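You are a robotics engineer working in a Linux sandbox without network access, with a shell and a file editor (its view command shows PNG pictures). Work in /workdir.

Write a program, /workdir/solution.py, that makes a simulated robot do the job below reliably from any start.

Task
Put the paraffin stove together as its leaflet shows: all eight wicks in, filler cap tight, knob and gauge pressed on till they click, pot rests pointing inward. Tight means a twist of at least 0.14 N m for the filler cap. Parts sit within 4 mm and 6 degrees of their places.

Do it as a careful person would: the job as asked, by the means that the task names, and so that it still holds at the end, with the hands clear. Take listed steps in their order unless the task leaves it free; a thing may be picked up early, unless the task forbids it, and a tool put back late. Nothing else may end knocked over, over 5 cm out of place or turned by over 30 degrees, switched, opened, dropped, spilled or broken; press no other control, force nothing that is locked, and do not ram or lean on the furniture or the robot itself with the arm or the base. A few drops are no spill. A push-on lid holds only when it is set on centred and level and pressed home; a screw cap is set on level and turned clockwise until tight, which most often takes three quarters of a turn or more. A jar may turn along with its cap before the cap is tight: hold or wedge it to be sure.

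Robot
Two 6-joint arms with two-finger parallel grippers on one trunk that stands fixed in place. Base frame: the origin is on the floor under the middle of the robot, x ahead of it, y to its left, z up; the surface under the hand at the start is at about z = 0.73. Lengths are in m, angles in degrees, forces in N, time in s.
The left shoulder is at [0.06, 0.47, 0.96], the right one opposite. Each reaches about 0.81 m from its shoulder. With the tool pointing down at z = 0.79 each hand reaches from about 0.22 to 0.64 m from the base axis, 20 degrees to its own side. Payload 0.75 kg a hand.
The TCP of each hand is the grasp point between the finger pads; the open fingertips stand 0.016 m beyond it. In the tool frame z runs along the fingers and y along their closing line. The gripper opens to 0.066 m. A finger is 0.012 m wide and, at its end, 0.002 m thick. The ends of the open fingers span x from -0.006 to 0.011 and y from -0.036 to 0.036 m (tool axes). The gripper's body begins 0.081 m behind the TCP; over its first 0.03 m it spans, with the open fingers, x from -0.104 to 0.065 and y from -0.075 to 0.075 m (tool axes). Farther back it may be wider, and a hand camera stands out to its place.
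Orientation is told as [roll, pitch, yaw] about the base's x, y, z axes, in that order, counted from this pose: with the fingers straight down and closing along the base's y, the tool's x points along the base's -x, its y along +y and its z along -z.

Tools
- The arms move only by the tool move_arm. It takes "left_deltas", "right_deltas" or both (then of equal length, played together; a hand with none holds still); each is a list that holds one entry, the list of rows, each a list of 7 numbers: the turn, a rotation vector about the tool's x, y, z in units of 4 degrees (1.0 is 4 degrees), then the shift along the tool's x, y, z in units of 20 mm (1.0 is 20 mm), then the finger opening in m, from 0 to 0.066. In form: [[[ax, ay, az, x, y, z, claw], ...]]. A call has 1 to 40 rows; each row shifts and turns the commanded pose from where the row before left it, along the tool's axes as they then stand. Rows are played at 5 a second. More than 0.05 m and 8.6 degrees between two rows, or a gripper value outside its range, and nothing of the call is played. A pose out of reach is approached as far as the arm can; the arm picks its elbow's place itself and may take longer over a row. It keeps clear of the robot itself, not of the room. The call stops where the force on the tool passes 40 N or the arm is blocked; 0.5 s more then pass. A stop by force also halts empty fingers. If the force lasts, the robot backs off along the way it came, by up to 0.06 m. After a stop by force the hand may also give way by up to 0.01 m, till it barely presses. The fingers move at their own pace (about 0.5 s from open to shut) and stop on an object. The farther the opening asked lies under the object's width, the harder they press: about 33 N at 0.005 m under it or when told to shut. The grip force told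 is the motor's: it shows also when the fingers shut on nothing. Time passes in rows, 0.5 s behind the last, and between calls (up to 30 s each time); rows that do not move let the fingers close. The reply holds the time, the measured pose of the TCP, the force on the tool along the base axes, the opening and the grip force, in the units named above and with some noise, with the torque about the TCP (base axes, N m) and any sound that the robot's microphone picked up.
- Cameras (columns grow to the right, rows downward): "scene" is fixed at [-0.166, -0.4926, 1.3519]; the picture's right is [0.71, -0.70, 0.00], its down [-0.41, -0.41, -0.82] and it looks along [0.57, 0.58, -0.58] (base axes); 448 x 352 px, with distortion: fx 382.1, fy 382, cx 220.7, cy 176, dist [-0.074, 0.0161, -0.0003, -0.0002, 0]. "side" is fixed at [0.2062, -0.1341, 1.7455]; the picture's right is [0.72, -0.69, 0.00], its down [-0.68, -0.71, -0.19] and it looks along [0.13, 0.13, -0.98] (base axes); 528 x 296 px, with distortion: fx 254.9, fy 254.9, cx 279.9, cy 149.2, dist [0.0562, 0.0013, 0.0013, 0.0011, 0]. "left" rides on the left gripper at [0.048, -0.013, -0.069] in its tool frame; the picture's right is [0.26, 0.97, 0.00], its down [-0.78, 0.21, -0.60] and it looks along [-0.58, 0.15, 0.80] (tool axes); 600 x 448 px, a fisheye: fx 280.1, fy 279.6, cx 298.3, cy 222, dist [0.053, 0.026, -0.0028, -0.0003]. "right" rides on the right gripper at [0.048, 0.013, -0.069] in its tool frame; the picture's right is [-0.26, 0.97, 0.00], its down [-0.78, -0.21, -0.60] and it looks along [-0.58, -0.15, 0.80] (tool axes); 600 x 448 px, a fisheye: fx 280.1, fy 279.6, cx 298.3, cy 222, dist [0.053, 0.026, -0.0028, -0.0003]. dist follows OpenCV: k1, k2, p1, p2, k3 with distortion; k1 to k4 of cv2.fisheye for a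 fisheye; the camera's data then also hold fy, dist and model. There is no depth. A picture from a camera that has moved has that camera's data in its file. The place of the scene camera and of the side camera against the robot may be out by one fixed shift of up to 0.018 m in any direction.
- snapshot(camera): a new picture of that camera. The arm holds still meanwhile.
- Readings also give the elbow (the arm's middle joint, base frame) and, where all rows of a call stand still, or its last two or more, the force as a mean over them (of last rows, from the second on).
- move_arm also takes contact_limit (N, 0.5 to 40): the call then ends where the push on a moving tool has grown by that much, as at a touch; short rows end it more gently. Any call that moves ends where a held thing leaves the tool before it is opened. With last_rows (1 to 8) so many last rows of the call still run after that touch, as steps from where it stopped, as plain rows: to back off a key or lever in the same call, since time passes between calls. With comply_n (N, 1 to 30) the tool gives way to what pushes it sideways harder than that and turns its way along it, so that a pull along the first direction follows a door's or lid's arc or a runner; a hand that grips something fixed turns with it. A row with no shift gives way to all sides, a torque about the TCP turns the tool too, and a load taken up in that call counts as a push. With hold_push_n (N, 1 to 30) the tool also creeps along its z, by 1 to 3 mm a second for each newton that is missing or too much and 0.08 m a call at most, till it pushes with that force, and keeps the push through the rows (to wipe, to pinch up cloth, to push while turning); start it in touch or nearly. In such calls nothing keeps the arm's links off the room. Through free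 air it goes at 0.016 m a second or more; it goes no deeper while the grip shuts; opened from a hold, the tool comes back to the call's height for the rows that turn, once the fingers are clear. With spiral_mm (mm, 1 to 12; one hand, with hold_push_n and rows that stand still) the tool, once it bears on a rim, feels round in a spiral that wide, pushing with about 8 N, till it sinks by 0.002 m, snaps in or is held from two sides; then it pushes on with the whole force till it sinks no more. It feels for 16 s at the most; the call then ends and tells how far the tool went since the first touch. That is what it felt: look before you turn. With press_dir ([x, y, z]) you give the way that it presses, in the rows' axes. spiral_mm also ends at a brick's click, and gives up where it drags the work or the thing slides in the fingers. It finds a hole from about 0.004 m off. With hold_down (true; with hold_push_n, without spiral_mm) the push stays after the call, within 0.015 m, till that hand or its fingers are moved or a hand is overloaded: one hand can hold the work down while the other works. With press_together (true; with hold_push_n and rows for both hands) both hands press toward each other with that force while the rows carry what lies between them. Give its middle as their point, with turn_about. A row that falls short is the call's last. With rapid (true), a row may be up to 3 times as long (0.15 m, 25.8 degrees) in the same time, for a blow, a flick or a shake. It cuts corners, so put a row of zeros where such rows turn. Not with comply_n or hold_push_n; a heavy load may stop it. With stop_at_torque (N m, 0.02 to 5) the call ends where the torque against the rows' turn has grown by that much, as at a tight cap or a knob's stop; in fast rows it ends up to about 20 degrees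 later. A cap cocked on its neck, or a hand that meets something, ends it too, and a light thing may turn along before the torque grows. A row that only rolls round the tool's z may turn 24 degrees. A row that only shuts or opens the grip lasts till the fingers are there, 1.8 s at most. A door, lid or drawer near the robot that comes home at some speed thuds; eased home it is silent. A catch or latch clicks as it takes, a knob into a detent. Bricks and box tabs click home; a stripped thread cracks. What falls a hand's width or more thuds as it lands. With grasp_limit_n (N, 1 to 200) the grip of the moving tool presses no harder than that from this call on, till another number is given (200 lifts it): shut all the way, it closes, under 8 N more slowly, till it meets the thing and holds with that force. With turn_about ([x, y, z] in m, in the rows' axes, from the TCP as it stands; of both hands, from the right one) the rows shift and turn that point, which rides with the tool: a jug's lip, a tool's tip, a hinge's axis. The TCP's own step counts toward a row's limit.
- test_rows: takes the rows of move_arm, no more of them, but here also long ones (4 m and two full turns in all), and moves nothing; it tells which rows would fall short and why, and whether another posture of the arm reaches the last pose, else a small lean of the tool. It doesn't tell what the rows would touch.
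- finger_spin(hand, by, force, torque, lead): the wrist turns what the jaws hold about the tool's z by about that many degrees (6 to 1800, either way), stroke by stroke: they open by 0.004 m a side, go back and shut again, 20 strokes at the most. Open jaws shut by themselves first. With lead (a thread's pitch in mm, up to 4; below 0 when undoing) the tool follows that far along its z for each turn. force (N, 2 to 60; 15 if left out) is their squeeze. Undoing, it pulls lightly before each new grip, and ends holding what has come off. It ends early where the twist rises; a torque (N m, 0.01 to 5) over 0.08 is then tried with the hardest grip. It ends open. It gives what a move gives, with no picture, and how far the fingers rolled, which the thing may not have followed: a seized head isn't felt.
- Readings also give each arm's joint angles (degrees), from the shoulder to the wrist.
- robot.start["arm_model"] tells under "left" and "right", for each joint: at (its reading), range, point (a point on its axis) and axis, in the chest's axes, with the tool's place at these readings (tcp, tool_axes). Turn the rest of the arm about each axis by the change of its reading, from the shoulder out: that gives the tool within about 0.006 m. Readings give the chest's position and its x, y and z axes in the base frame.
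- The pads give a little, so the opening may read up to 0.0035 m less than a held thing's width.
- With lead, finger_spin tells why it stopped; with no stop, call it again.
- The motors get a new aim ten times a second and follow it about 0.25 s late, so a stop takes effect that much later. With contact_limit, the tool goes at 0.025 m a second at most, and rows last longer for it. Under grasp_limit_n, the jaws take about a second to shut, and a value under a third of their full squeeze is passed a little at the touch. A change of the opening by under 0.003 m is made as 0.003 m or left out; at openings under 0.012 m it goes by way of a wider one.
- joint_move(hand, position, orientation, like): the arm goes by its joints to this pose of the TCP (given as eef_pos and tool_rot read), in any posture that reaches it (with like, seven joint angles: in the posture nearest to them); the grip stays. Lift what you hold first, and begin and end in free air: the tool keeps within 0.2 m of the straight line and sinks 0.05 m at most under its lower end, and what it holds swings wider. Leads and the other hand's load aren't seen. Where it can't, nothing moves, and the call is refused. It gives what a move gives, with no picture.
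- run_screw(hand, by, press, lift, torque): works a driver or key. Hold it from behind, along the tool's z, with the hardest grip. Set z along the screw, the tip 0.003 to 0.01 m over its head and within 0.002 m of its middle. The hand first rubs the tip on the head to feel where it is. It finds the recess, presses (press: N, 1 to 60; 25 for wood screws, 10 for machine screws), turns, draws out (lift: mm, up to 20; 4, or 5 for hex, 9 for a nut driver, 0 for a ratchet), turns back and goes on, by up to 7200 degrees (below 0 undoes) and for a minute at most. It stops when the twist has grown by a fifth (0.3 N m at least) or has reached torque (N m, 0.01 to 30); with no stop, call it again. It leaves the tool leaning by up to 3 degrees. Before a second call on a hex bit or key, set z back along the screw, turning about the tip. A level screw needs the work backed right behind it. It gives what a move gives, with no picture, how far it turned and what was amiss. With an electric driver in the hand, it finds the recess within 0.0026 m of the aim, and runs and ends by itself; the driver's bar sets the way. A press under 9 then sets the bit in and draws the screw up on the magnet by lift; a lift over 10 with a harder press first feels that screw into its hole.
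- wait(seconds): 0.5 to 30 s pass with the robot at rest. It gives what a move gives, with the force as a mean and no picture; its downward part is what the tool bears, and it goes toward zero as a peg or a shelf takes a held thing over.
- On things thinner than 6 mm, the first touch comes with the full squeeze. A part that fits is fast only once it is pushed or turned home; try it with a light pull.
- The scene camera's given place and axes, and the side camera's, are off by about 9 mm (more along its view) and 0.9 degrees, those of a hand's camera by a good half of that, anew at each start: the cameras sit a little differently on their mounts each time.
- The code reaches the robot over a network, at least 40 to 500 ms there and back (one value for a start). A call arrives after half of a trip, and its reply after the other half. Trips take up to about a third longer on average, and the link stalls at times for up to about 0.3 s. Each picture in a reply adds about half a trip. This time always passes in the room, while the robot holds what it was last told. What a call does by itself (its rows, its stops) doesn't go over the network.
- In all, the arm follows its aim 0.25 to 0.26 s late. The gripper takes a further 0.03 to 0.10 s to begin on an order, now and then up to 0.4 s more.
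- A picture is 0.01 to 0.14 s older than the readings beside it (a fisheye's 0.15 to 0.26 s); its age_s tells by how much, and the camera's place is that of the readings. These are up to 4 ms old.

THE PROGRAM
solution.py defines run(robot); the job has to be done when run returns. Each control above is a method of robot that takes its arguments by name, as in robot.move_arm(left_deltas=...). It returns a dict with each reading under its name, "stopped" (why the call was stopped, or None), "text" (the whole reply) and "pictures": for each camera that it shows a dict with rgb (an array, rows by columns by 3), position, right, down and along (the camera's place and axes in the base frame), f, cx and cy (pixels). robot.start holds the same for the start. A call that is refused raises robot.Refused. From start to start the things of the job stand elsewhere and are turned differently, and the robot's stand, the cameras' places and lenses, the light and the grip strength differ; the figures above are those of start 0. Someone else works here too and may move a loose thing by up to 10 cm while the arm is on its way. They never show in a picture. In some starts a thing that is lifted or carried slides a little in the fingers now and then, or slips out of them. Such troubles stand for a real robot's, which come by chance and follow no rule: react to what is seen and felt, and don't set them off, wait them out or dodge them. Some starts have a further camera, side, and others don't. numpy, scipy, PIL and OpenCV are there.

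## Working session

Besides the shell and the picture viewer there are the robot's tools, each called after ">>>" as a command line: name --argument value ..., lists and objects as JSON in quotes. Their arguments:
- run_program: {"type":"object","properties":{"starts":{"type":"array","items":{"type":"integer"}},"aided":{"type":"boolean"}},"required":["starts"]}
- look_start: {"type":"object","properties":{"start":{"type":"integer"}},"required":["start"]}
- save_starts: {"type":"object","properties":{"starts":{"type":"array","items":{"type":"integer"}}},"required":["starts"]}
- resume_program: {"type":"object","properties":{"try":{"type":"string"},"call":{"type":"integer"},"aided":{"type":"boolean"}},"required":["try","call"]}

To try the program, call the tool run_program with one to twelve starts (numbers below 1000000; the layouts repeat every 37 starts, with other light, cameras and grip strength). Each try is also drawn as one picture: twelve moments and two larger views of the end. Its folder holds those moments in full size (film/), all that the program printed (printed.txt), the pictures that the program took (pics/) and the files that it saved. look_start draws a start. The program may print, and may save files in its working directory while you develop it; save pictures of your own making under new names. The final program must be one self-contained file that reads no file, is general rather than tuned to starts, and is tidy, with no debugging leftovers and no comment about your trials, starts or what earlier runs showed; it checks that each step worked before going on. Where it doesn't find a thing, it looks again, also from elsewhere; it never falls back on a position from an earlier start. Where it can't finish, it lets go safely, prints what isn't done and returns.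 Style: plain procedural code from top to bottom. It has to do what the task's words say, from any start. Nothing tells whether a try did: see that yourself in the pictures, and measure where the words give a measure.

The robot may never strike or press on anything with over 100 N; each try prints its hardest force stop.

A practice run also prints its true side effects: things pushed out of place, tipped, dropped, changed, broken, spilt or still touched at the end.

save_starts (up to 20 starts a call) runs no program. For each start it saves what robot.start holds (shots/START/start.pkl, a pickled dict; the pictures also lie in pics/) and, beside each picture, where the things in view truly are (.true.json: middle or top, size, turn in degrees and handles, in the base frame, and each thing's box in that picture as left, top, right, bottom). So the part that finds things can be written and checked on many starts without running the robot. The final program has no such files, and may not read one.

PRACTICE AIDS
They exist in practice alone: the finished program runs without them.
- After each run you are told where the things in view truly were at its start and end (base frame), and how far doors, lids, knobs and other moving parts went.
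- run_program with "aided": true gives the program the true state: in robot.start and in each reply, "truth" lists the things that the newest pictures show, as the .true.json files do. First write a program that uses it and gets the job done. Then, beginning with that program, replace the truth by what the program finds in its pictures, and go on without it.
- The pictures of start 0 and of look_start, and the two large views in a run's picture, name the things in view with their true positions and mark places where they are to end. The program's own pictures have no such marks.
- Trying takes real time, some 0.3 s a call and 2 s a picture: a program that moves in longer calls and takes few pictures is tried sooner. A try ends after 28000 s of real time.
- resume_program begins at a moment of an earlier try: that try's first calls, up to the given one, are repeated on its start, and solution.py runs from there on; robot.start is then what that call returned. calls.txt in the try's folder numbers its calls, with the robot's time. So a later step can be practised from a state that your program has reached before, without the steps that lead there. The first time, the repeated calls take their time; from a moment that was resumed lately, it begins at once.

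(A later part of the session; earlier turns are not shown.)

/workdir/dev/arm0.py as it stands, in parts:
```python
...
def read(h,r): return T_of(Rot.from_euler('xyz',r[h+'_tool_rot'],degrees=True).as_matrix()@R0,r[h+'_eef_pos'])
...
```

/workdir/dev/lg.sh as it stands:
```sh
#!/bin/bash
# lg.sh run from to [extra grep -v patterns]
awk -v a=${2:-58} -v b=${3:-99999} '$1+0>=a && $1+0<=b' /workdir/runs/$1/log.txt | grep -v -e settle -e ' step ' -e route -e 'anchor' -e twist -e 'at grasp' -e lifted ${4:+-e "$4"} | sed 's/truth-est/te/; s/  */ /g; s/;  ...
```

```bash
cd /workdir && dev/lg.sh 053_start1017 837 1300 "part wick" | grep -v "   part\|width" | head -70
```

```text
 839 TROUBLE resumed
 864 tank 0.22/146 [ 7.1 16.4 15.5 -0.3]
 864 again: tank 0.38 [-3. 28.7 3.5]
 864 tank 0.65/545 [-0.892 0.827 -0.076 -0.635]
 866 watch 32 0.19
 874 load pot rest 0.79/170 [-0.1 -0.3 0. -1.1 -0.3 -0.9] te [-0.8 0.8 1.1] tilt 0
 874 tank 0.64/665 [-0.192 -0.051 0.08 0.149]
 895 lowered in 19 [ 0.16 -0.879 0.422] mouth 39.0 [-0.2 0.1 1.9]
 904 tank 0.57/572 [ 0.008 -0.099 -0.281 -0.606]
 904 seat pot rest 0.68/265 [-0.4 0.4 0.3 0.1 -1.1 -0.5] te [-1.2 0.5 1. ] tilt 1
 935 tank 0.59/1144 [ 0.226 0.15 -0.089 -0.797]
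 935 part pot rest 0.76/252 [-0.3 0.6 1.9 -4.7 -0.1 -0.3] te [-41.6 -6.3 0.6] tilt 3
 935 part pot rest 0.79/241 [ 1. 0.2 2. 2.2 1.1 -0.1] te [-0.1 0.6 1.3] tilt 3
 935 part pot rest 0.85/259 [ 0.1 0.5 0.2 1.3 -0.6 -0. ] te [-0.7 0.3 1.6] tilt 3
 935 seat pot rest 0.68/317 [ 0.6 -0.1 -0.7 -0.1 1.3 -0.4] te [-1. 0.3 1.3] tilt 1
 935 part pot rest 0.26/141 [-0.4 0.4 -0.5 9.4 -5.1 -0.2] te [39.7 -4.4 1.4] tilt 3
 935 part pot rest 0.23/116 [ 0.4 0.6 -5.4 -0.4 1.4 -0. ] te [62.8 35.9 0.7] tilt 3
 935 part pot rest 0.29/151 [ 0.6 -2.3 -2.2 2.1 -1.3 -0.1] te [34.6 56.7 -0.4] tilt 3
 935 seat pot rest 0.27/126 [-0.5 0.1 -1.9 0.4 1.2 -0. ] te [-62.5 -60.1 0.3] tilt 1
 935 seat pot rest 0.27/170 [ -2.2 -8.3 -21.4 21.6 -4.1 0. ] te [-68.8 51.1 -2.1] tilt 1
 935 seat pot rest 0.25/106 [-1.5 1.9 7.7 -5.9 -6. -0.3] te [-125.9 -0.6 1.4] tilt 1
 935 part pot rest 0.56/339 [-0.8 0.2 -0.8 -0.7 -1.5 -1.5] te [-0.8 1.3 2.5] tilt 1
 935 part pot rest 0.56/340 [-1.1 0.3 -0.9 -0.3 -1.7 -8. ] te [-0.8 1.3 2.7] tilt 1
 935 part pot rest 0.46/278 [ 1. 1.2 11.8 -0.4 2. -11.7] te [-0.7 5. -2.1] tilt 1
 935 part pot rest 0.45/223 [-0.8 -0.9 -1.7 3. -1.4 3.3] te [ 11.2 -21.3 -35.2] tilt 1
 935 part pot rest 0.46/237 [ 0.1 -1.3 -2.9 2.5 1.6 -17.8] te [24. 22.8 2.5] tilt 1
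 935 part pot rest 0.33/197 [ 1.6 2.2 -3.5 -3.9 3.4 -2.9] te [ 35.2 -16.1 -3.2] tilt 1
 935 again: pot rest [0.342 0.131 0.785] [ 0.019 -0.002 1. ] True
 939 TROUBLE no hand can take the wick to its place
 987 tank 0.54/1085 [-0.211 -0.009 0.187 -0.385]
 987 part pot rest 0.73/168 [-0.4 -0.8 -1.3 -2.6 -0.2 -0.5] te [-41.8 -6.6 0.6] tilt 3
 987 part pot rest 0.80/151 [-1.5 0.6 -2.9 -0. -2.5 -0.4] te [-2.6 0.8 2.1] tilt 3
 987 part pot rest 0.90/248 [ 0.1 -0.6 -0.1 3.5 1.7 -0.5] te [-0.9 0.1 2. ] tilt 3
 987 seat pot rest 0.65/411 [-0.252 0.026 0.602 0.157 -0.84 -0.088] te [-1. 0.3 1.4] tilt 1
 987 part pot rest 0.24/119 [ -0.9 1.1 -2.8 -11.9 -1.8 0.1] te [38.4 16.1 0.1] tilt 3
 987 part pot rest 0.28/168 [-3.4 4.8 -1.8 -4. -1.9 -0. ] te [64. 39. 2.8] tilt 3
 987 part pot rest 0.21/130 [-0.5 0.8 1.2 -2.1 -2. 0.1] te [32.7 56.1 0.6] tilt 3
 987 seat pot rest 0.26/127 [ 1.8 -1.2 12. 7.1 4.2 -0.1] te [-67.8 -55.2 0. ] tilt 1
 987 seat pot rest 0.25/149 [-2.5 0.5 -5.4 -0.3 -3.3 -0.3] te [-63.1 60.5 0.8] tilt 1
 987 seat pot rest 0.28/121 [-2.4 -1.8 -0.1 15.6 5.2 0.1] te [-108.6 8.7 -0.1] tilt 1
 987 part pot rest 0.58/463 [-0.123 -0.164 0.596 0.561 -0.536 -0.191] te [-1.2 0.2 1.5] tilt 1
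 987 part pot rest 0.58/460 [-0.5 -0.2 0.1 1.8 -1.2 -6.5] te [-1.2 0.2 1.5] tilt 1
 987 part pot rest 0.40/207 [-1.7 -1.2 1.7 2.8 -2.6 4. ] te [ 4.3 -14.8 -34.5] tilt 1
 987 part pot rest 0.37/228 [ 1.5 1.3 5.1 -2.7 1.8 1.8] te [ 38.1 13.7 -16.8] tilt 1
 987 part pot rest 0.46/258 [ 0.5 3.1 -1.9 -4.8 0.2 3.4] te [ 30.7 19.9 -36.1] tilt 1
 987 part pot rest 0.42/238 [ -1.6 1.1 -10.6 -1.8 -3.3 3.1] te [ 2.7 13.5 -35.4] tilt 1
 987 again: pot rest [0.342 0.131 0.785] [0.019 0.002 1. ] True
 989 TROUBLE no hand can take the wick to its place
1039 tank 0.61/1004 [ 0.147 -0.07 -0.165 -0.584]
1039 part pot rest 0.72/241 [ 1.3 0.4 0.4 -4.4 1. -0.3] te [-42.5 -6.4 0.9] tilt 3
1039 part pot rest 0.77/219 [ 1.1 -0.9 -0. 2.7 0.6 -0.3] te [-1.3 0.4 2.1] tilt 3
1039 part pot rest 0.80/294 [ 0.2 -0. -0.2 1.7 -0.3 0. ] te [-1.1 0.4 2.1] tilt 3
1039 seat pot rest 0.67/350 [-0.096 0.056 -0.901 -0.237 0.294 -0.047] te [-1. 0.5 1.5] tilt 1
1039 part pot rest 0.26/155 [ 1.4 -2.4 4.4 -0.8 2.1 0.2] te [43.5 10.5 -0.9] tilt 3
1039 part pot rest 0.24/151 [ -0.4 2. -25.4 -0.7 13.4 0.1] te [61.2 40.5 1.1] tilt 3
1039 part pot rest 0.28/131 [ 0.6 -0.9 1.9 8.2 -3.7 0.1] te [33.8 64.7 0.4] tilt 3
1039 seat pot rest 0.35/146 [ 0.7 -0. 2.2 12.2 5.1 -0.1] te [-66.5 -48.3 0.6] tilt 1
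1039 seat pot rest 0.26/126 [-1.6 0.5 4.4 -2.4 -3.7 -0. ] te [-61.2 62.9 0.6] tilt 1
1039 seat pot rest 0.30/136 [ 4.6 -0.1 5.1 0.2 9.3 0. ] te [-121.8 5.8 0.4] tilt 1
1039 part pot rest 0.58/388 [-0.097 0.143 -0.788 -0.389 0.283 -0.119] te [-0.9 0.5 1.6] tilt 1
1039 part pot rest 0.58/390 [ 0.4 -0.6 -2.9 0.8 0.4 0.1] te [-0.9 0.5 1.6] tilt 1
1039 part pot rest 0.49/331 [ 1.2 2. 1.1 -2.1 1.5 1.9] te [23.5 22.7 -0.4] tilt 1
1039 part pot rest 0.48/295 [-0.8 1.5 -2.5 -1.2 -1.5 0.7] te [ 19.5 -22.4 -38.7] tilt 1
1039 part pot rest 0.36/236 [ 0.8 -0.1 3.2 1.1 -0.3 -0.8] te [ 39.9 13.6 -14.6] tilt 1
1039 part pot rest 0.46/274 [ 0.1 1.3 -2.6 -0.8 0.7 2.1] te [ 26. 22.3 -36.7] tilt 1
1039 again: pot rest [0.342 0.131 0.785] [0.02 0.004 1. ] True
1041 TROUBLE no hand can take the wick to its place
1091 tank 0.57/1074 [-0.081 0.246 0.165 -0.535]
1091 part pot rest 0.82/258 [-1.8 0.3 -0.8 -4.1 -1.1 -0.2] te [-41.9 -6.5 1. ] tilt 3
1091 part pot rest 0.84/258 [-0.7 0.8 1.2 0.6 -1.5 -0. ] te [-2.2 1. 2.5] tilt 3
```

```bash
cd /workdir && grep -e hop -e TROUBLE -e DROP -e again runs/052_start1014/log.txt | tail -22 | cut -c1-170; grep -e hop -e TROUBLE -e DROP -e again runs/052_start1013/log.txt | tail -18 | cut -c1-170; cat dev/t35.py | head -30; ls runs/052_start1014/film
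```

```text
1106 hop pot rest right cost 1.0 [0.    0.003 0.04 ] lean 135 from [ 0.556 -0.093] to [ 0.572 -0.067] goal [ 0.572 -0.067]
1129 TROUBLE the pot rest does not lie as it was laid
1179 again: pot rest [ 0.569 -0.062  0.759] [ 0.84   0.51  -0.185] False
1179 again: pot rest [ 0.569 -0.062  0.759] [ 0.84   0.51  -0.185] False
1181 TROUBLE no hand gets at the fallen pot rest
1231 again: pot rest [ 0.569 -0.063  0.758] [ 0.84   0.516 -0.167] False
1231 again: pot rest [ 0.569 -0.063  0.758] [ 0.84   0.516 -0.167] False
1233 TROUBLE no hand gets at the fallen pot rest
1283 again: pot rest [ 0.569 -0.062  0.759] [ 0.841  0.51  -0.18 ] False
1283 again: pot rest [ 0.569 -0.062  0.759] [ 0.841  0.51  -0.18 ] False
1285 TROUBLE no hand gets at the fallen pot rest
1319 again: pot rest [ 0.569 -0.062  0.759] [ 0.84   0.512 -0.178] False
1319 again: pot rest [ 0.569 -0.062  0.759] [ 0.84   0.512 -0.178] False
1321 hop pot rest right cost 5.3 [0.    0.003 0.04 ] lean 135 from [ 0.569 -0.062] to [ 0.557 -0.046] goal [ 0.557 -0.046]
1339 TROUBLE the pot rest does not lie as it was laid
1389 again: pot rest [ 0.559 -0.049  0.75 ] [ 0.454  0.882 -0.128] False
1389 again: pot rest [ 0.559 -0.049  0.75 ] [ 0.453  0.883 -0.126] False
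1391 hop pot rest right cost 2.5 [0.    0.003 0.04 ] lean 135 from [ 0.559 -0.049] to [ 0.558 -0.036] goal [ 0.558 -0.036]
1410 TROUBLE the pot rest does not lie as it was laid
1460 again: pot rest [ 0.559 -0.038  0.734] [ 0.645  0.764 -0.004] False
1460 again: pot rest [ 0.559 -0.038  0.734] [ 0.645  0.764 -0.002] False
1462 TROUBLE no hand gets at the fallen pot rest
 544 DROP pot rest 6
 546 TROUBLE the left arm was stopped: dropped
 580 hop pot rest left cost 5.5 [0.002 0.    0.134] lean 0 from [0.375 0.038] to [0.296 0.129] goal [0.296 0.129]
 587 TROUBLE the pot rest is not where it was
 637 hop pot rest left cost 5.5 [0.002 0.    0.134] lean 10 from [0.374 0.037] to [0.296 0.129] goal [0.296 0.129]
 644 TROUBLE the pot rest is not where it was
 694 hop pot rest left cost 5.9 [0.002 0.    0.134] lean 10 from [0.375 0.038] to [0.296 0.129] goal [0.296 0.129]
 701 TROUBLE the pot rest is not where it was
 749 again: tank 0.42 [ 0.  -1.1  0.9]
 751 hop pot rest left cost 6.1 [0.002 0.    0.134] lean 20 from [0.375 0.039] to [0.296 0.13 ] goal [0.296 0.13 ]
 758 TROUBLE the pot rest is not where it was
 792 hop pot rest left cost 6.6 [0.002 0.    0.134] lean 20 from [0.375 0.038] to [0.296 0.129] goal [0.296 0.129]
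 799 TROUBLE the pot rest is not where it was
 849 hop pot rest left cost 6.8 [0.002 0.    0.134] lean 30 from [0.374 0.038] to [0.296 0.129] goal [0.296 0.129]
 856 TROUBLE the pot rest is not where it was
 904 again: tank 0.42 [0.    0.764 0.744]
 906 hop pot rest left cost 7.4 [0.002 0.    0.134] lean 30 from [0.375 0.037] to [0.296 0.129] goal [0.296 0.129]
 913 TROUBLE the pot rest is not where it was
exec(open('/workdir/dev/env.py').read())
run=sys.argv[1]; ims=[]
for n in map(int,sys.argv[2:]):
    v=view_at(run,n); p=world.wanted
    im=np.ascontiguousarray(v.rgb[...,::-1]).copy()
    for q in world.parts:
        if q.kind=='pot rest':
            for u in pixels_of(v,apply(q.pose,SPINE)): cv2.circle(im,tuple(u.round().astype(int).tolist()),1,(0,0,255) if q is p else (255,200,0),-1)
    print(n,[(q.held,q.fitted,q.pose[:3,3],q.pose[:3,0],q.pose[:3,2]) for q in [p]], [ (t['centre'],t['tilt']) for t in v.truth or [] if t['name']=='pot rest'])
    ims.append(im)
mont(ims,'/workdir/v/m.jpg',3,1.0)
00_0s.png
01_80s.png
02_151s.png
03_305s.png
04_588s.png
05_901s.png
06_1108s.png
07_1513s.png
08_2100s.png
09_2745s.png
10_3049s.png
11_3397s.png
```

```bash
cd /workdir && ls runs/052_start1014/views | tail -8; grep -e hop -e TROUBLE -e DROP -e again runs/052_start1014/log.txt | sed -n '/DROP pot/,$p' | head -24 | cut -c1-170; python3 dev/t35.py 052_start1014 1173 1175 1179 1454 1456 1460 2>&1 | cut -c1-250
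```

```text
1446.pkl
1448.pkl
1450.pkl
1452.pkl
1454.pkl
1456.pkl
1458.pkl
1460.pkl
 744 DROP pot rest 4
 746 TROUBLE the right arm was stopped: dropped
 794 again: pot rest [ 0.528 -0.09   0.767] [ 0.683  0.691 -0.238] False
 798 again: pot rest [ 0.528 -0.09   0.767] [ 0.683  0.69  -0.24 ] False
 800 hop pot rest right cost 18.2 [0.    0.    0.113] lean 52 from [ 0.63  -0.114] to [ 0.459 -0.007] goal [0.43  0.158]
 851 hop pot rest left cost 9.8 [0.002 0.    0.134] lean 20 from [ 0.459 -0.008] to [0.43  0.158] goal [0.43  0.158]
 917 hop pot rest right cost 14.1 [0.    0.    0.113] lean 52 from [ 0.67  -0.109] to [ 0.459 -0.007] goal [0.362 0.061]
 970 hop pot rest right cost 6.3 [0.002 0.    0.134] lean 40 from [ 0.459 -0.009] to [0.362 0.061] goal [0.362 0.061]
1022 hop pot rest right cost 3.1 [0.    0.003 0.012] lean 135 from [ 0.528 -0.09 ] to [ 0.636 -0.182] goal [ 0.636 -0.182]
1045 TROUBLE the pot rest does not lie as it was laid
1079 again: pot rest [ 0.642 -0.185  0.766] [ 0.662  0.714 -0.226] False
1079 again: pot rest [ 0.642 -0.185  0.766] [ 0.662  0.714 -0.226] False
1081 hop pot rest right cost 2.6 [0.    0.003 0.04 ] lean 135 from [ 0.642 -0.185] to [ 0.558 -0.096] goal [ 0.558 -0.096]
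1106 hop pot rest right cost 1.0 [0.    0.003 0.04 ] lean 135 from [ 0.556 -0.093] to [ 0.572 -0.067] goal [ 0.572 -0.067]
1129 TROUBLE the pot rest does not lie as it was laid
1179 again: pot rest [ 0.569 -0.062  0.759] [ 0.84   0.51  -0.185] False
1179 again: pot rest [ 0.569 -0.062  0.759] [ 0.84   0.51  -0.185] False
1181 TROUBLE no hand gets at the fallen pot rest
1231 again: pot rest [ 0.569 -0.063  0.758] [ 0.84   0.516 -0.167] False
1231 again: pot rest [ 0.569 -0.063  0.758] [ 0.84   0.516 -0.167] False
1233 TROUBLE no hand gets at the fallen pot rest
1283 again: pot rest [ 0.569 -0.062  0.759] [ 0.841  0.51  -0.18 ] False
1283 again: pot rest [ 0.569 -0.062  0.759] [ 0.841  0.51  -0.18 ] False
1285 TROUBLE no hand gets at the fallen pot rest
1173 [(False, False, array([ 0.57, -0.07,  0.77]), array([-0.53,  0.85,  0.02]), array([ 0.82,  0.52, -0.23]))] [([0.5, 0.085, 0.86], 2), ([0.615, -0.008, 0.747], 99), ([0.43, 0.133, 0.859], 2)]
1175 [(False, False, array([ 0.57, -0.07,  0.77]), array([-0.53,  0.85,  0.02]), array([ 0.82,  0.52, -0.23]))] [([0.5, 0.085, 0.86], 2), ([0.615, -0.008, 0.747], 99), ([0.43, 0.133, 0.859], 2)]
1179 [(False, False, array([ 0.57, -0.07,  0.77]), array([-0.53,  0.85,  0.02]), array([ 0.82,  0.52, -0.23]))] [([0.5, 0.085, 0.86], 2), ([0.615, -0.008, 0.747], 99), ([0.43, 0.133, 0.859], 2)]
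1454 [(False, False, array([ 0.56, -0.04,  0.76]), array([-0.74,  0.67, -0.03]), array([ 0.67,  0.74, -0.13]))] [([0.5, 0.085, 0.86], 2), ([0.585, 0.03, 0.735], 90), ([0.43, 0.133, 0.859], 2)]
1456 [(False, False, array([ 0.56, -0.04,  0.76]), array([-0.74,  0.67, -0.03]), array([ 0.67,  0.74, -0.13]))] [([0.5, 0.085, 0.86], 2), ([0.585, 0.03, 0.735], 90), ([0.43, 0.133, 0.859], 2)]
1460 [(False, False, array([ 0.56, -0.04,  0.76]), array([-0.74,  0.67, -0.03]), array([ 0.67,  0.74, -0.13]))] [([0.5, 0.085, 0.86], 2), ([0.585, 0.03, 0.735], 90), ([0.43, 0.133, 0.859], 2)]
```

View /workdir/v/m.jpg

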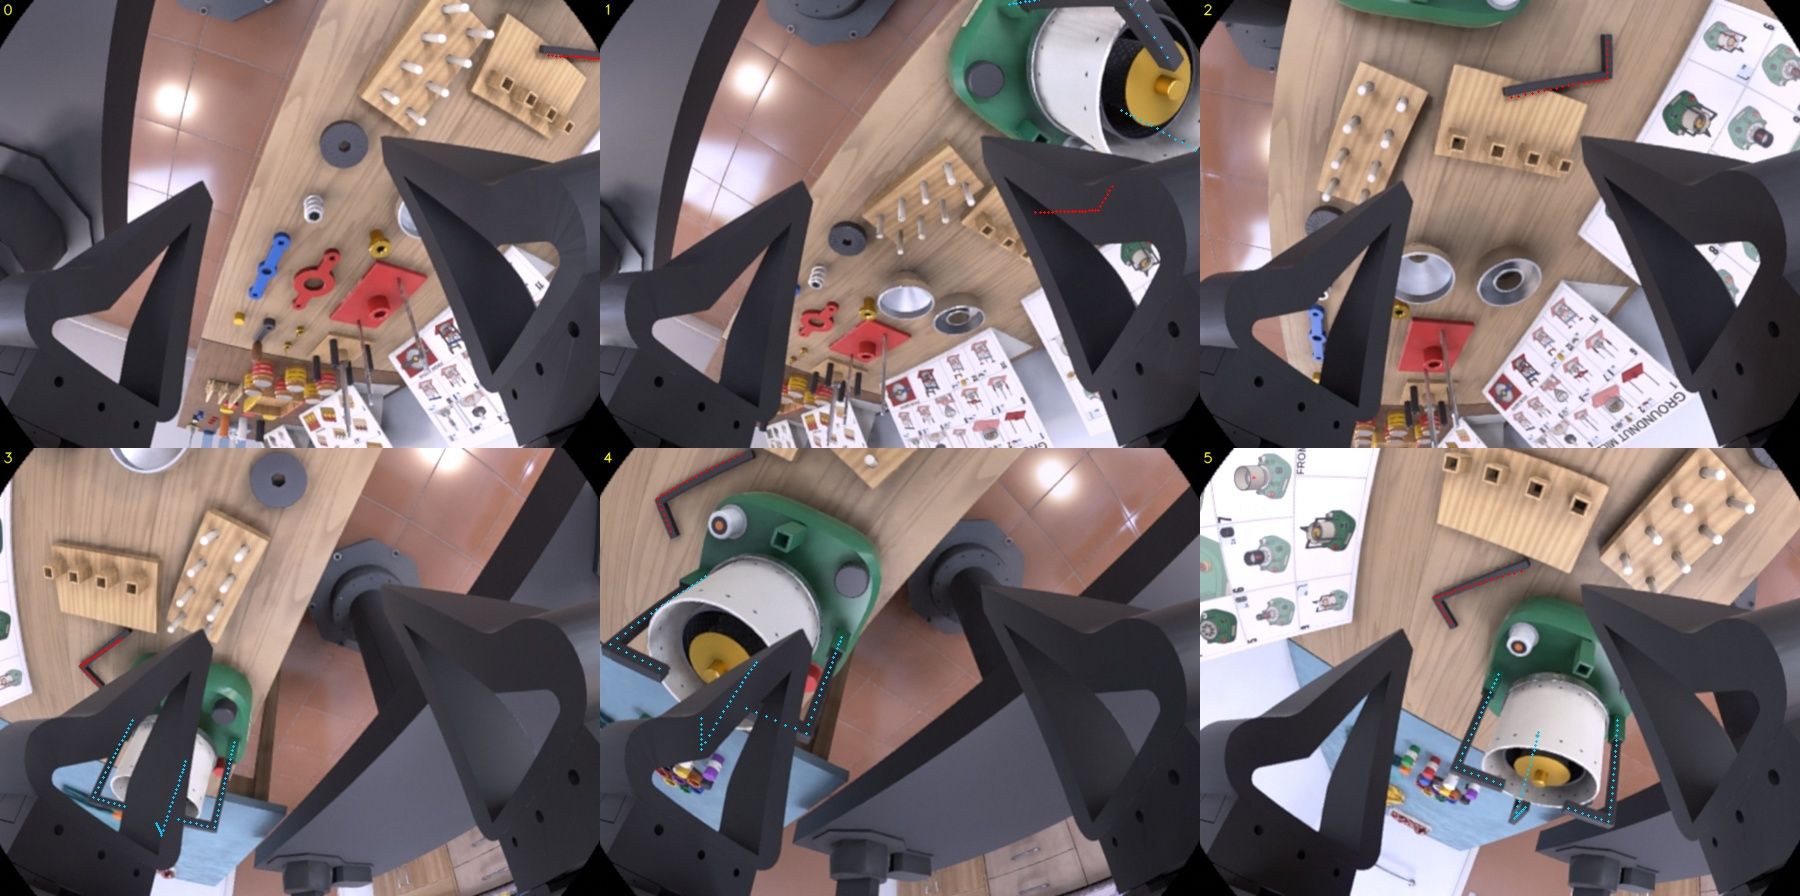

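```bash
cd /workdir && python3 dev/build.py && cat > dev/lint.py <<'E'
import ast,re,collections,sys
s=open('/workdir/final.py').read(); T=ast.parse(s)
loads=collections.Counter(n.id for n in ast.walk(T) if isinstance(n,ast.Name) and isinstance(n.ctx,ast.Load))
for n in T.body:
    if isinstance(n,ast.FunctionDef) and not loads[n.name]: print('unused def',n.name)
    if isinstance(n,ast.Assign):
        for t in ast.walk(n):
            if isinstance(t,ast.Name) and isinstance(t.ctx,ast.Store) and not loads[t.id]: print('unused const',t.id)
    if isinstance(n,(ast.Import,ast.ImportFrom)):
        for a in n.names:
            if not loads[a.asname or a.name]: print('unused import',a.name)
tops={n.name for n in T.body if isinstance(n,ast.FunctionDef)}
for f in ast.walk(T):
    if isinstance(f,ast.FunctionDef):
        st={n.id for n in ast.walk(f) if isinstance(n,ast.Name) and isinstance(n.ctx,ast.Store)}|{a.arg for a in f.args.args}
        ld={n.id for n in ast.walk(f) if isinstance(n,ast.Name) and isinstance(n.ctx,ast.Load)}
        for v in st-ld-{'_'}: print('unused local',f.name,v)
        for v in st&tops: print('shadows',f.name,v)
attrs_load=collections.Counter(n.attr for n in ast.walk(T) if isinstance(n,ast.Attribute) and isinstance(n.ctx,ast.Load))
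st={n.attr for n in ast.walk(T) if isinstance(n,ast.Attribute) and isinstance(n.ctx,ast.Store)}|{k.arg for n in ast.walk(T) if isinstance(n,ast.Call) and getattr(n.func,'id','')=='Record' for k in n.keywords if k.arg}
print('unused attrs',[a for a in st if not attrs_load[a]])
print('long lines',[(i+1,len(l)) for i,l in enumerate(s.split('\n')) if len(l)>140])
print('no docstring',[n.name for n in T.body if isinstance(n,ast.FunctionDef) and not ast.get_docstring(n) and n.end_lineno-n.lineno>6])
E
python3 dev/lint.py; sed -n 1,96p src/20_camera.py
```

```text
2269 lines []
unused def swing_of
unused def run
shadows linkage lower
shadows solve_joints lower
shadows set_up_arms mount
shadows filled between
shadows edge_strengths along
unused local tank_outline view
shadows tank_outline along
shadows spot_pattern gaps
shadows spot_rack gaps
shadows box_outline along
shadows gaps along
unused local outline_from view
unused local outline_from view
unused attrs []
long lines [(711, 143), (1254, 141), (1255, 144), (1258, 144), (1542, 143), (1552, 145), (1780, 144), (2075, 145)]
no docstring ['set_up_arms', 'part_solids', 'arm_spheres', 'holds', 'pick', 'run']

# ---------------------------------------------------------------- pictures

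# Colours as lightness, log(red / green) and log(green / blue), against the burner plate's grey.
TINTS = {"brass": ((-0.1, 0.22, 0.85), (2.0, 0.2, 0.38)), "green": ((-0.3, -0.45, 0.2), (1.0, 0.26, 0.25)),
         "red": ((-0.15, 0.85, 0.08), (1.0, 0.4, 0.3)), "white": ((0.45, 0.03, 0.06), (0.4, 0.1, 0.12)),
         "black": ((-0.6, 0.02, -0.03), (0.5, 0.13, 0.16)), "soot": ((-0.75, 0.09, 0.05), (0.4, 0.16, 0.2)),
         "steel": ((-0.28, 0.08, 0.08), (0.5, 0.16, 0.24)), "orange": ((0.2, 0.45, 0.35), (0.7, 0.28, 0.3))}
# Which way the colour changes on crossing an edge into the thing; "any" takes every change.
STEPS = {"any": (0, 0, 0), "dark": (-1, 0, 0), "light": (1, 0, 0), "brass": (0, 0.4, 0.9), "red": (0, 1, 0)}

# A finger's corners in mm: across, out from its pad, and along the tool.
FINGER = np.array([[-2.3, 0, 16], [8.5, 0, 16], [8.5, 2.2, 16], [-2.3, 2.2, 16], [16.7, 4, -25], [16.7, 20, -25],
                   [-16, 4, -25], [-16, 20, -25], [-26, 7, -54], [-26, 24, -54], [19, 6, -40], [19, 25, -40]])
KNUCKLE = np.array([[x, out, z] for out in (6, 30) for x, z in ((19, -37), (28, -48), (29, -58), (19, -64), (-18, -62))])
FINGER_LINES = [((-1.56, 0, 14), (-24.25, 6.33, -48), (-1, 0, 0), 24, 7),
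                ((8.88, 2.65, 14), (16.66, 19.82, -25), (0, 1, 0.4), 20, -99),
                ((0, -0.18, 15.42), (7, -0.22, 15.38), (0, 0, 1), 4, 15),
                ((5, 6.27, -56.28), (14, 6.25, -56.28), (0, 0, 1), 6, 38),
                ((7.8, 4.76, -30), (10.07, 5.96, -42), (-1, 0, 0), 6, 38)]


def on_finger(points, width, side):
    return (np.asarray(points) / 1000 + [0, width / 2, 0]) * [1, side, 1]


def project(view, points):
    """Pixels of points given in the camera's frame."""
    radius = length(points[..., :2]) + 1e-12
    angle = np.arctan2(radius, points[..., 2])
    scale = angle * (1 + sum(float(k) * (angle * angle) ** n for n, k in enumerate(view.dist, 1))) / radius
    return view.centre + view.focal * points[..., :2] * scale[..., None]


def pixels_of(view, points):
    return project(view, apply(inverse(view.camera), points))


def sample(image, pixels):
    """The image's values at pixels of any array shape; zero outside of it."""
    flat = pixels.reshape(-1, 2).astype(np.float32)
    rows = np.resize(flat, (len(flat) // 1000 + 1, 1000, 2))
    values = cv2.remap(image, rows[..., 0], rows[..., 1], cv2.INTER_LINEAR)
    return values.reshape(-1, *image.shape[2:])[:len(flat)].reshape(pixels.shape[:-1] + image.shape[2:])


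def filled(view, corners):
    """Which pixels a convex body with these corners covers."""
    between = corners[:, None, None] + np.linspace(0, 0.5, 5)[:, None] * (corners[None, :, None] - corners[:, None, None])
    pixels = pixels_of(view, between.reshape(-1, 3))
    mask = np.zeros(view.rgb.shape[:2], np.uint8)
    return cv2.fillConvexPoly(mask, cv2.convexHull(pixels.round().astype(np.int32)), 1)


def under_fingers(view, tool, width):
    """Which pixels the fingers of a hand cover."""
    return np.any([filled(view, apply(tool, on_finger(corners, width, side))) for side in (-1, 1) for corners in (FINGER, KNUCKLE)], axis=0)


def under_spheres(view, spheres):
    """Which pixels these spheres cover."""
    hidden = np.zeros(view.rgb.shape[:2], np.uint8)
    for pixel, (*place, radius) in zip(pixels_of(view, spheres[:, :3]), spheres):
        cv2.circle(hidden, pixel.round().astype(int).tolist(), int(view.focal[0] * radius / length(place - view.camera[:3, 3])), 1, -1)
    return hidden


def blotted(view, hidden):
    """A view without these pixels and those next to them."""
    return Record(**{**vars(view), "free": view.free * (1 - cv2.dilate(hidden.astype(np.float32), np.ones((7, 7))))})


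def refresh(view):
    """Brings a view up to date with the calibration: its place, its colours and what the fingers leave free."""
    arm = arms[view.hand]
    view.tool = true_tool(view.hand, view.joints)
    view.camera = view.tool @ arm.mount
    rgb = view.rgb.astype(np.float32) / arm.grey.astype(np.float32)
    channels = np.float32([[1 / 3, 1, 0], [1 / 3, -1, 1], [1 / 3, 0, -1]])
    view.shades, view.colour = [rgb @ channels], np.log(rgb + 0.07) @ channels
    rows, columns = np.indices(view.rgb.shape[:2])
    hidden = np.hypot(columns - view.centre[0], rows - view.centre[1]) > 326
    hidden[[0, -1]] = hidden[:, [0, -1]] = True
    hidden |= under_fingers(view, view.tool, view.width)
    view.free = 1 - cv2.dilate(hidden.astype(np.float32), np.ones((5, 5)))
    return view


def as_view(hand, picture):
    arm = arms[hand]
    return refresh(Record(hand=hand, rgb=picture["rgb"], joints=arm.joints, width=arm.width, dist=picture["dist"],
                          focal=np.array([picture["f"], picture["fy"]]), centre=np.array([picture["cx"], picture["cy"]])))


def snap(hand):
    return as_view(hand, world.robot.snapshot(camera=hand)["pictures"][hand])
```

```bash
cd /workdir && grep -l Traceback runs/04*/log.txt runs/05*/log.txt; for n in 711 1254 1255 1258 1542 1552 1780 2075; do sed -n "${n}p" final.py; done; grep -n "\blower(\|\bmount(\|, mount,\|(mount\|\balong(" src/*.py dev/main*.py | cut -c1-140
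```

```text
runs/051_start1004/log.txt
runs/051_start1010/log.txt
            rings = [(shape.radius, end, "any", "all" if way * (eye[2] - end) > 0.03 else "near") for end, way in ((0, -1), (shape.height, 1))]
        flat = [hold_at([0, -0.003 * np.sign(bearing), height], bearing, lean, 0.009, 40 * (0.113 - height) - (lean / 25) ** 1.5 + lean / 45)
                for height, bearing, lean in grid([0.113, 0.075, 0.035], [0, 90, -90], [45, 60, 68, 76, 90, 105, 120, 135]) if lying(part.pose)]
                + [hold_at([0, 0, height], bearing, lean, 0.009, 5 * (height < 0.1)) for bearing in (90, -90) for height, lean in sides] + flat)
    starts = [shifted(pivoted(view.tool, turn("y", angle), PINCH) @ arm.held, z=-drop) for angle, drop in grid(np.arange(-24, 25, 0.5), drops)]
PECKS = np.array(sorted(((x + y / 2, 0.87 * y) for x, y in grid(range(-6, 7), range(-3, 4))), key=lambda spot: np.hypot(0.6 * spot[0], spot[1])))
    border = np.concatenate([np.linspace(a, b, 9) for a, b in (([-1, -1], [-1, 1]), ([-1, 1], [1, 1]), ([1, 1], [1, -1]), ([1, -1], [-1, -1]))])
                 + 3 * (1 - abs(station.pose[2, 1])) + 3 * (length(apply(station.pose - part.pose, SPINE)).max() < 0.05) for station in stations]
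src/70_carry.py:315:def lower(hand, tool, station):
src/70_carry.py:349:            touches.append(lower(hand, shifted(tool, *1.6 * station.play * peck), station) - station.depth)
src/80_tank.py:19:def along(corners):
src/80_tank.py:37:    start, places = world.tank[:2, 3], along(corners)
src/80_tank.py:60:            total = costs[batch] + 0.015 * in_the_way(along(corners[batch])).sum(axis=1)
src/80_tank.py:149:    places = along(corners[None])[0]
src/80_tank.py:169:            effort = 4 * in_the_way(along(corners[None])[0]).sum() + abs(off) / 20
src/90_job.py:170:def mount(parts):
src/90_job.py:351:        persist(mount, [part for part in world.parts if part.kind == seat.kind])
dev/main.py:7:    return mount(parts)
dev/main_mix.py:7:                CHECKPOINT(seat.kind); persist(mount, [part for part in world.parts if part.kind == seat.kind])
dev/main_mix2.py:12:                CHECKPOINT(seat.kind); persist(mount, [part for part in world.parts if part.kind == seat.kind])
dev/main_res.py:7:    return mount(parts)
dev/main_rests.py:9:            persist(mount, [part for part in world.parts if part.kind == seat.kind])
```

```bash
cd /workdir && grep -A40 Traceback runs/051_start1004/log.txt | tail -8 | cut -c1-160; grep -A40 Traceback runs/051_start1010/log.txt | tail -8 | cut -c1-160
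```

```text
    ~~~~~^^^^^^^^^^^^^^^^^^^^^^^^^^^^^^^^^^^^^^^^^^^^^^^^
  File "/workdir/src/50_motion.py", line 139, in slide
    return follow(hand, straight_path(hand, corners), step, **options)
  File "/workdir/src/10_base.py", line 232, in follow
    reply = send(hand, in_rows(hand, arm.aim, aims, min(2 * step, 0.048), 8.4), grip, **options)
  File "<string>", line 15, in send
AttributeError: 'NoneType' object has no attribute 'kind'

    ~~~~~^^^^^^^^^^^^^^^^^^^^^^^^^^^^^^^^^^^^^^^^^^^^^^^^
  File "/workdir/src/50_motion.py", line 139, in slide
    return follow(hand, straight_path(hand, corners), step, **options)
  File "/workdir/src/10_base.py", line 232, in follow
    reply = send(hand, in_rows(hand, arm.aim, aims, min(2 * step, 0.048), 8.4), grip, **options)
  File "<string>", line 15, in send
AttributeError: 'NoneType' object has no attribute 'kind'
```

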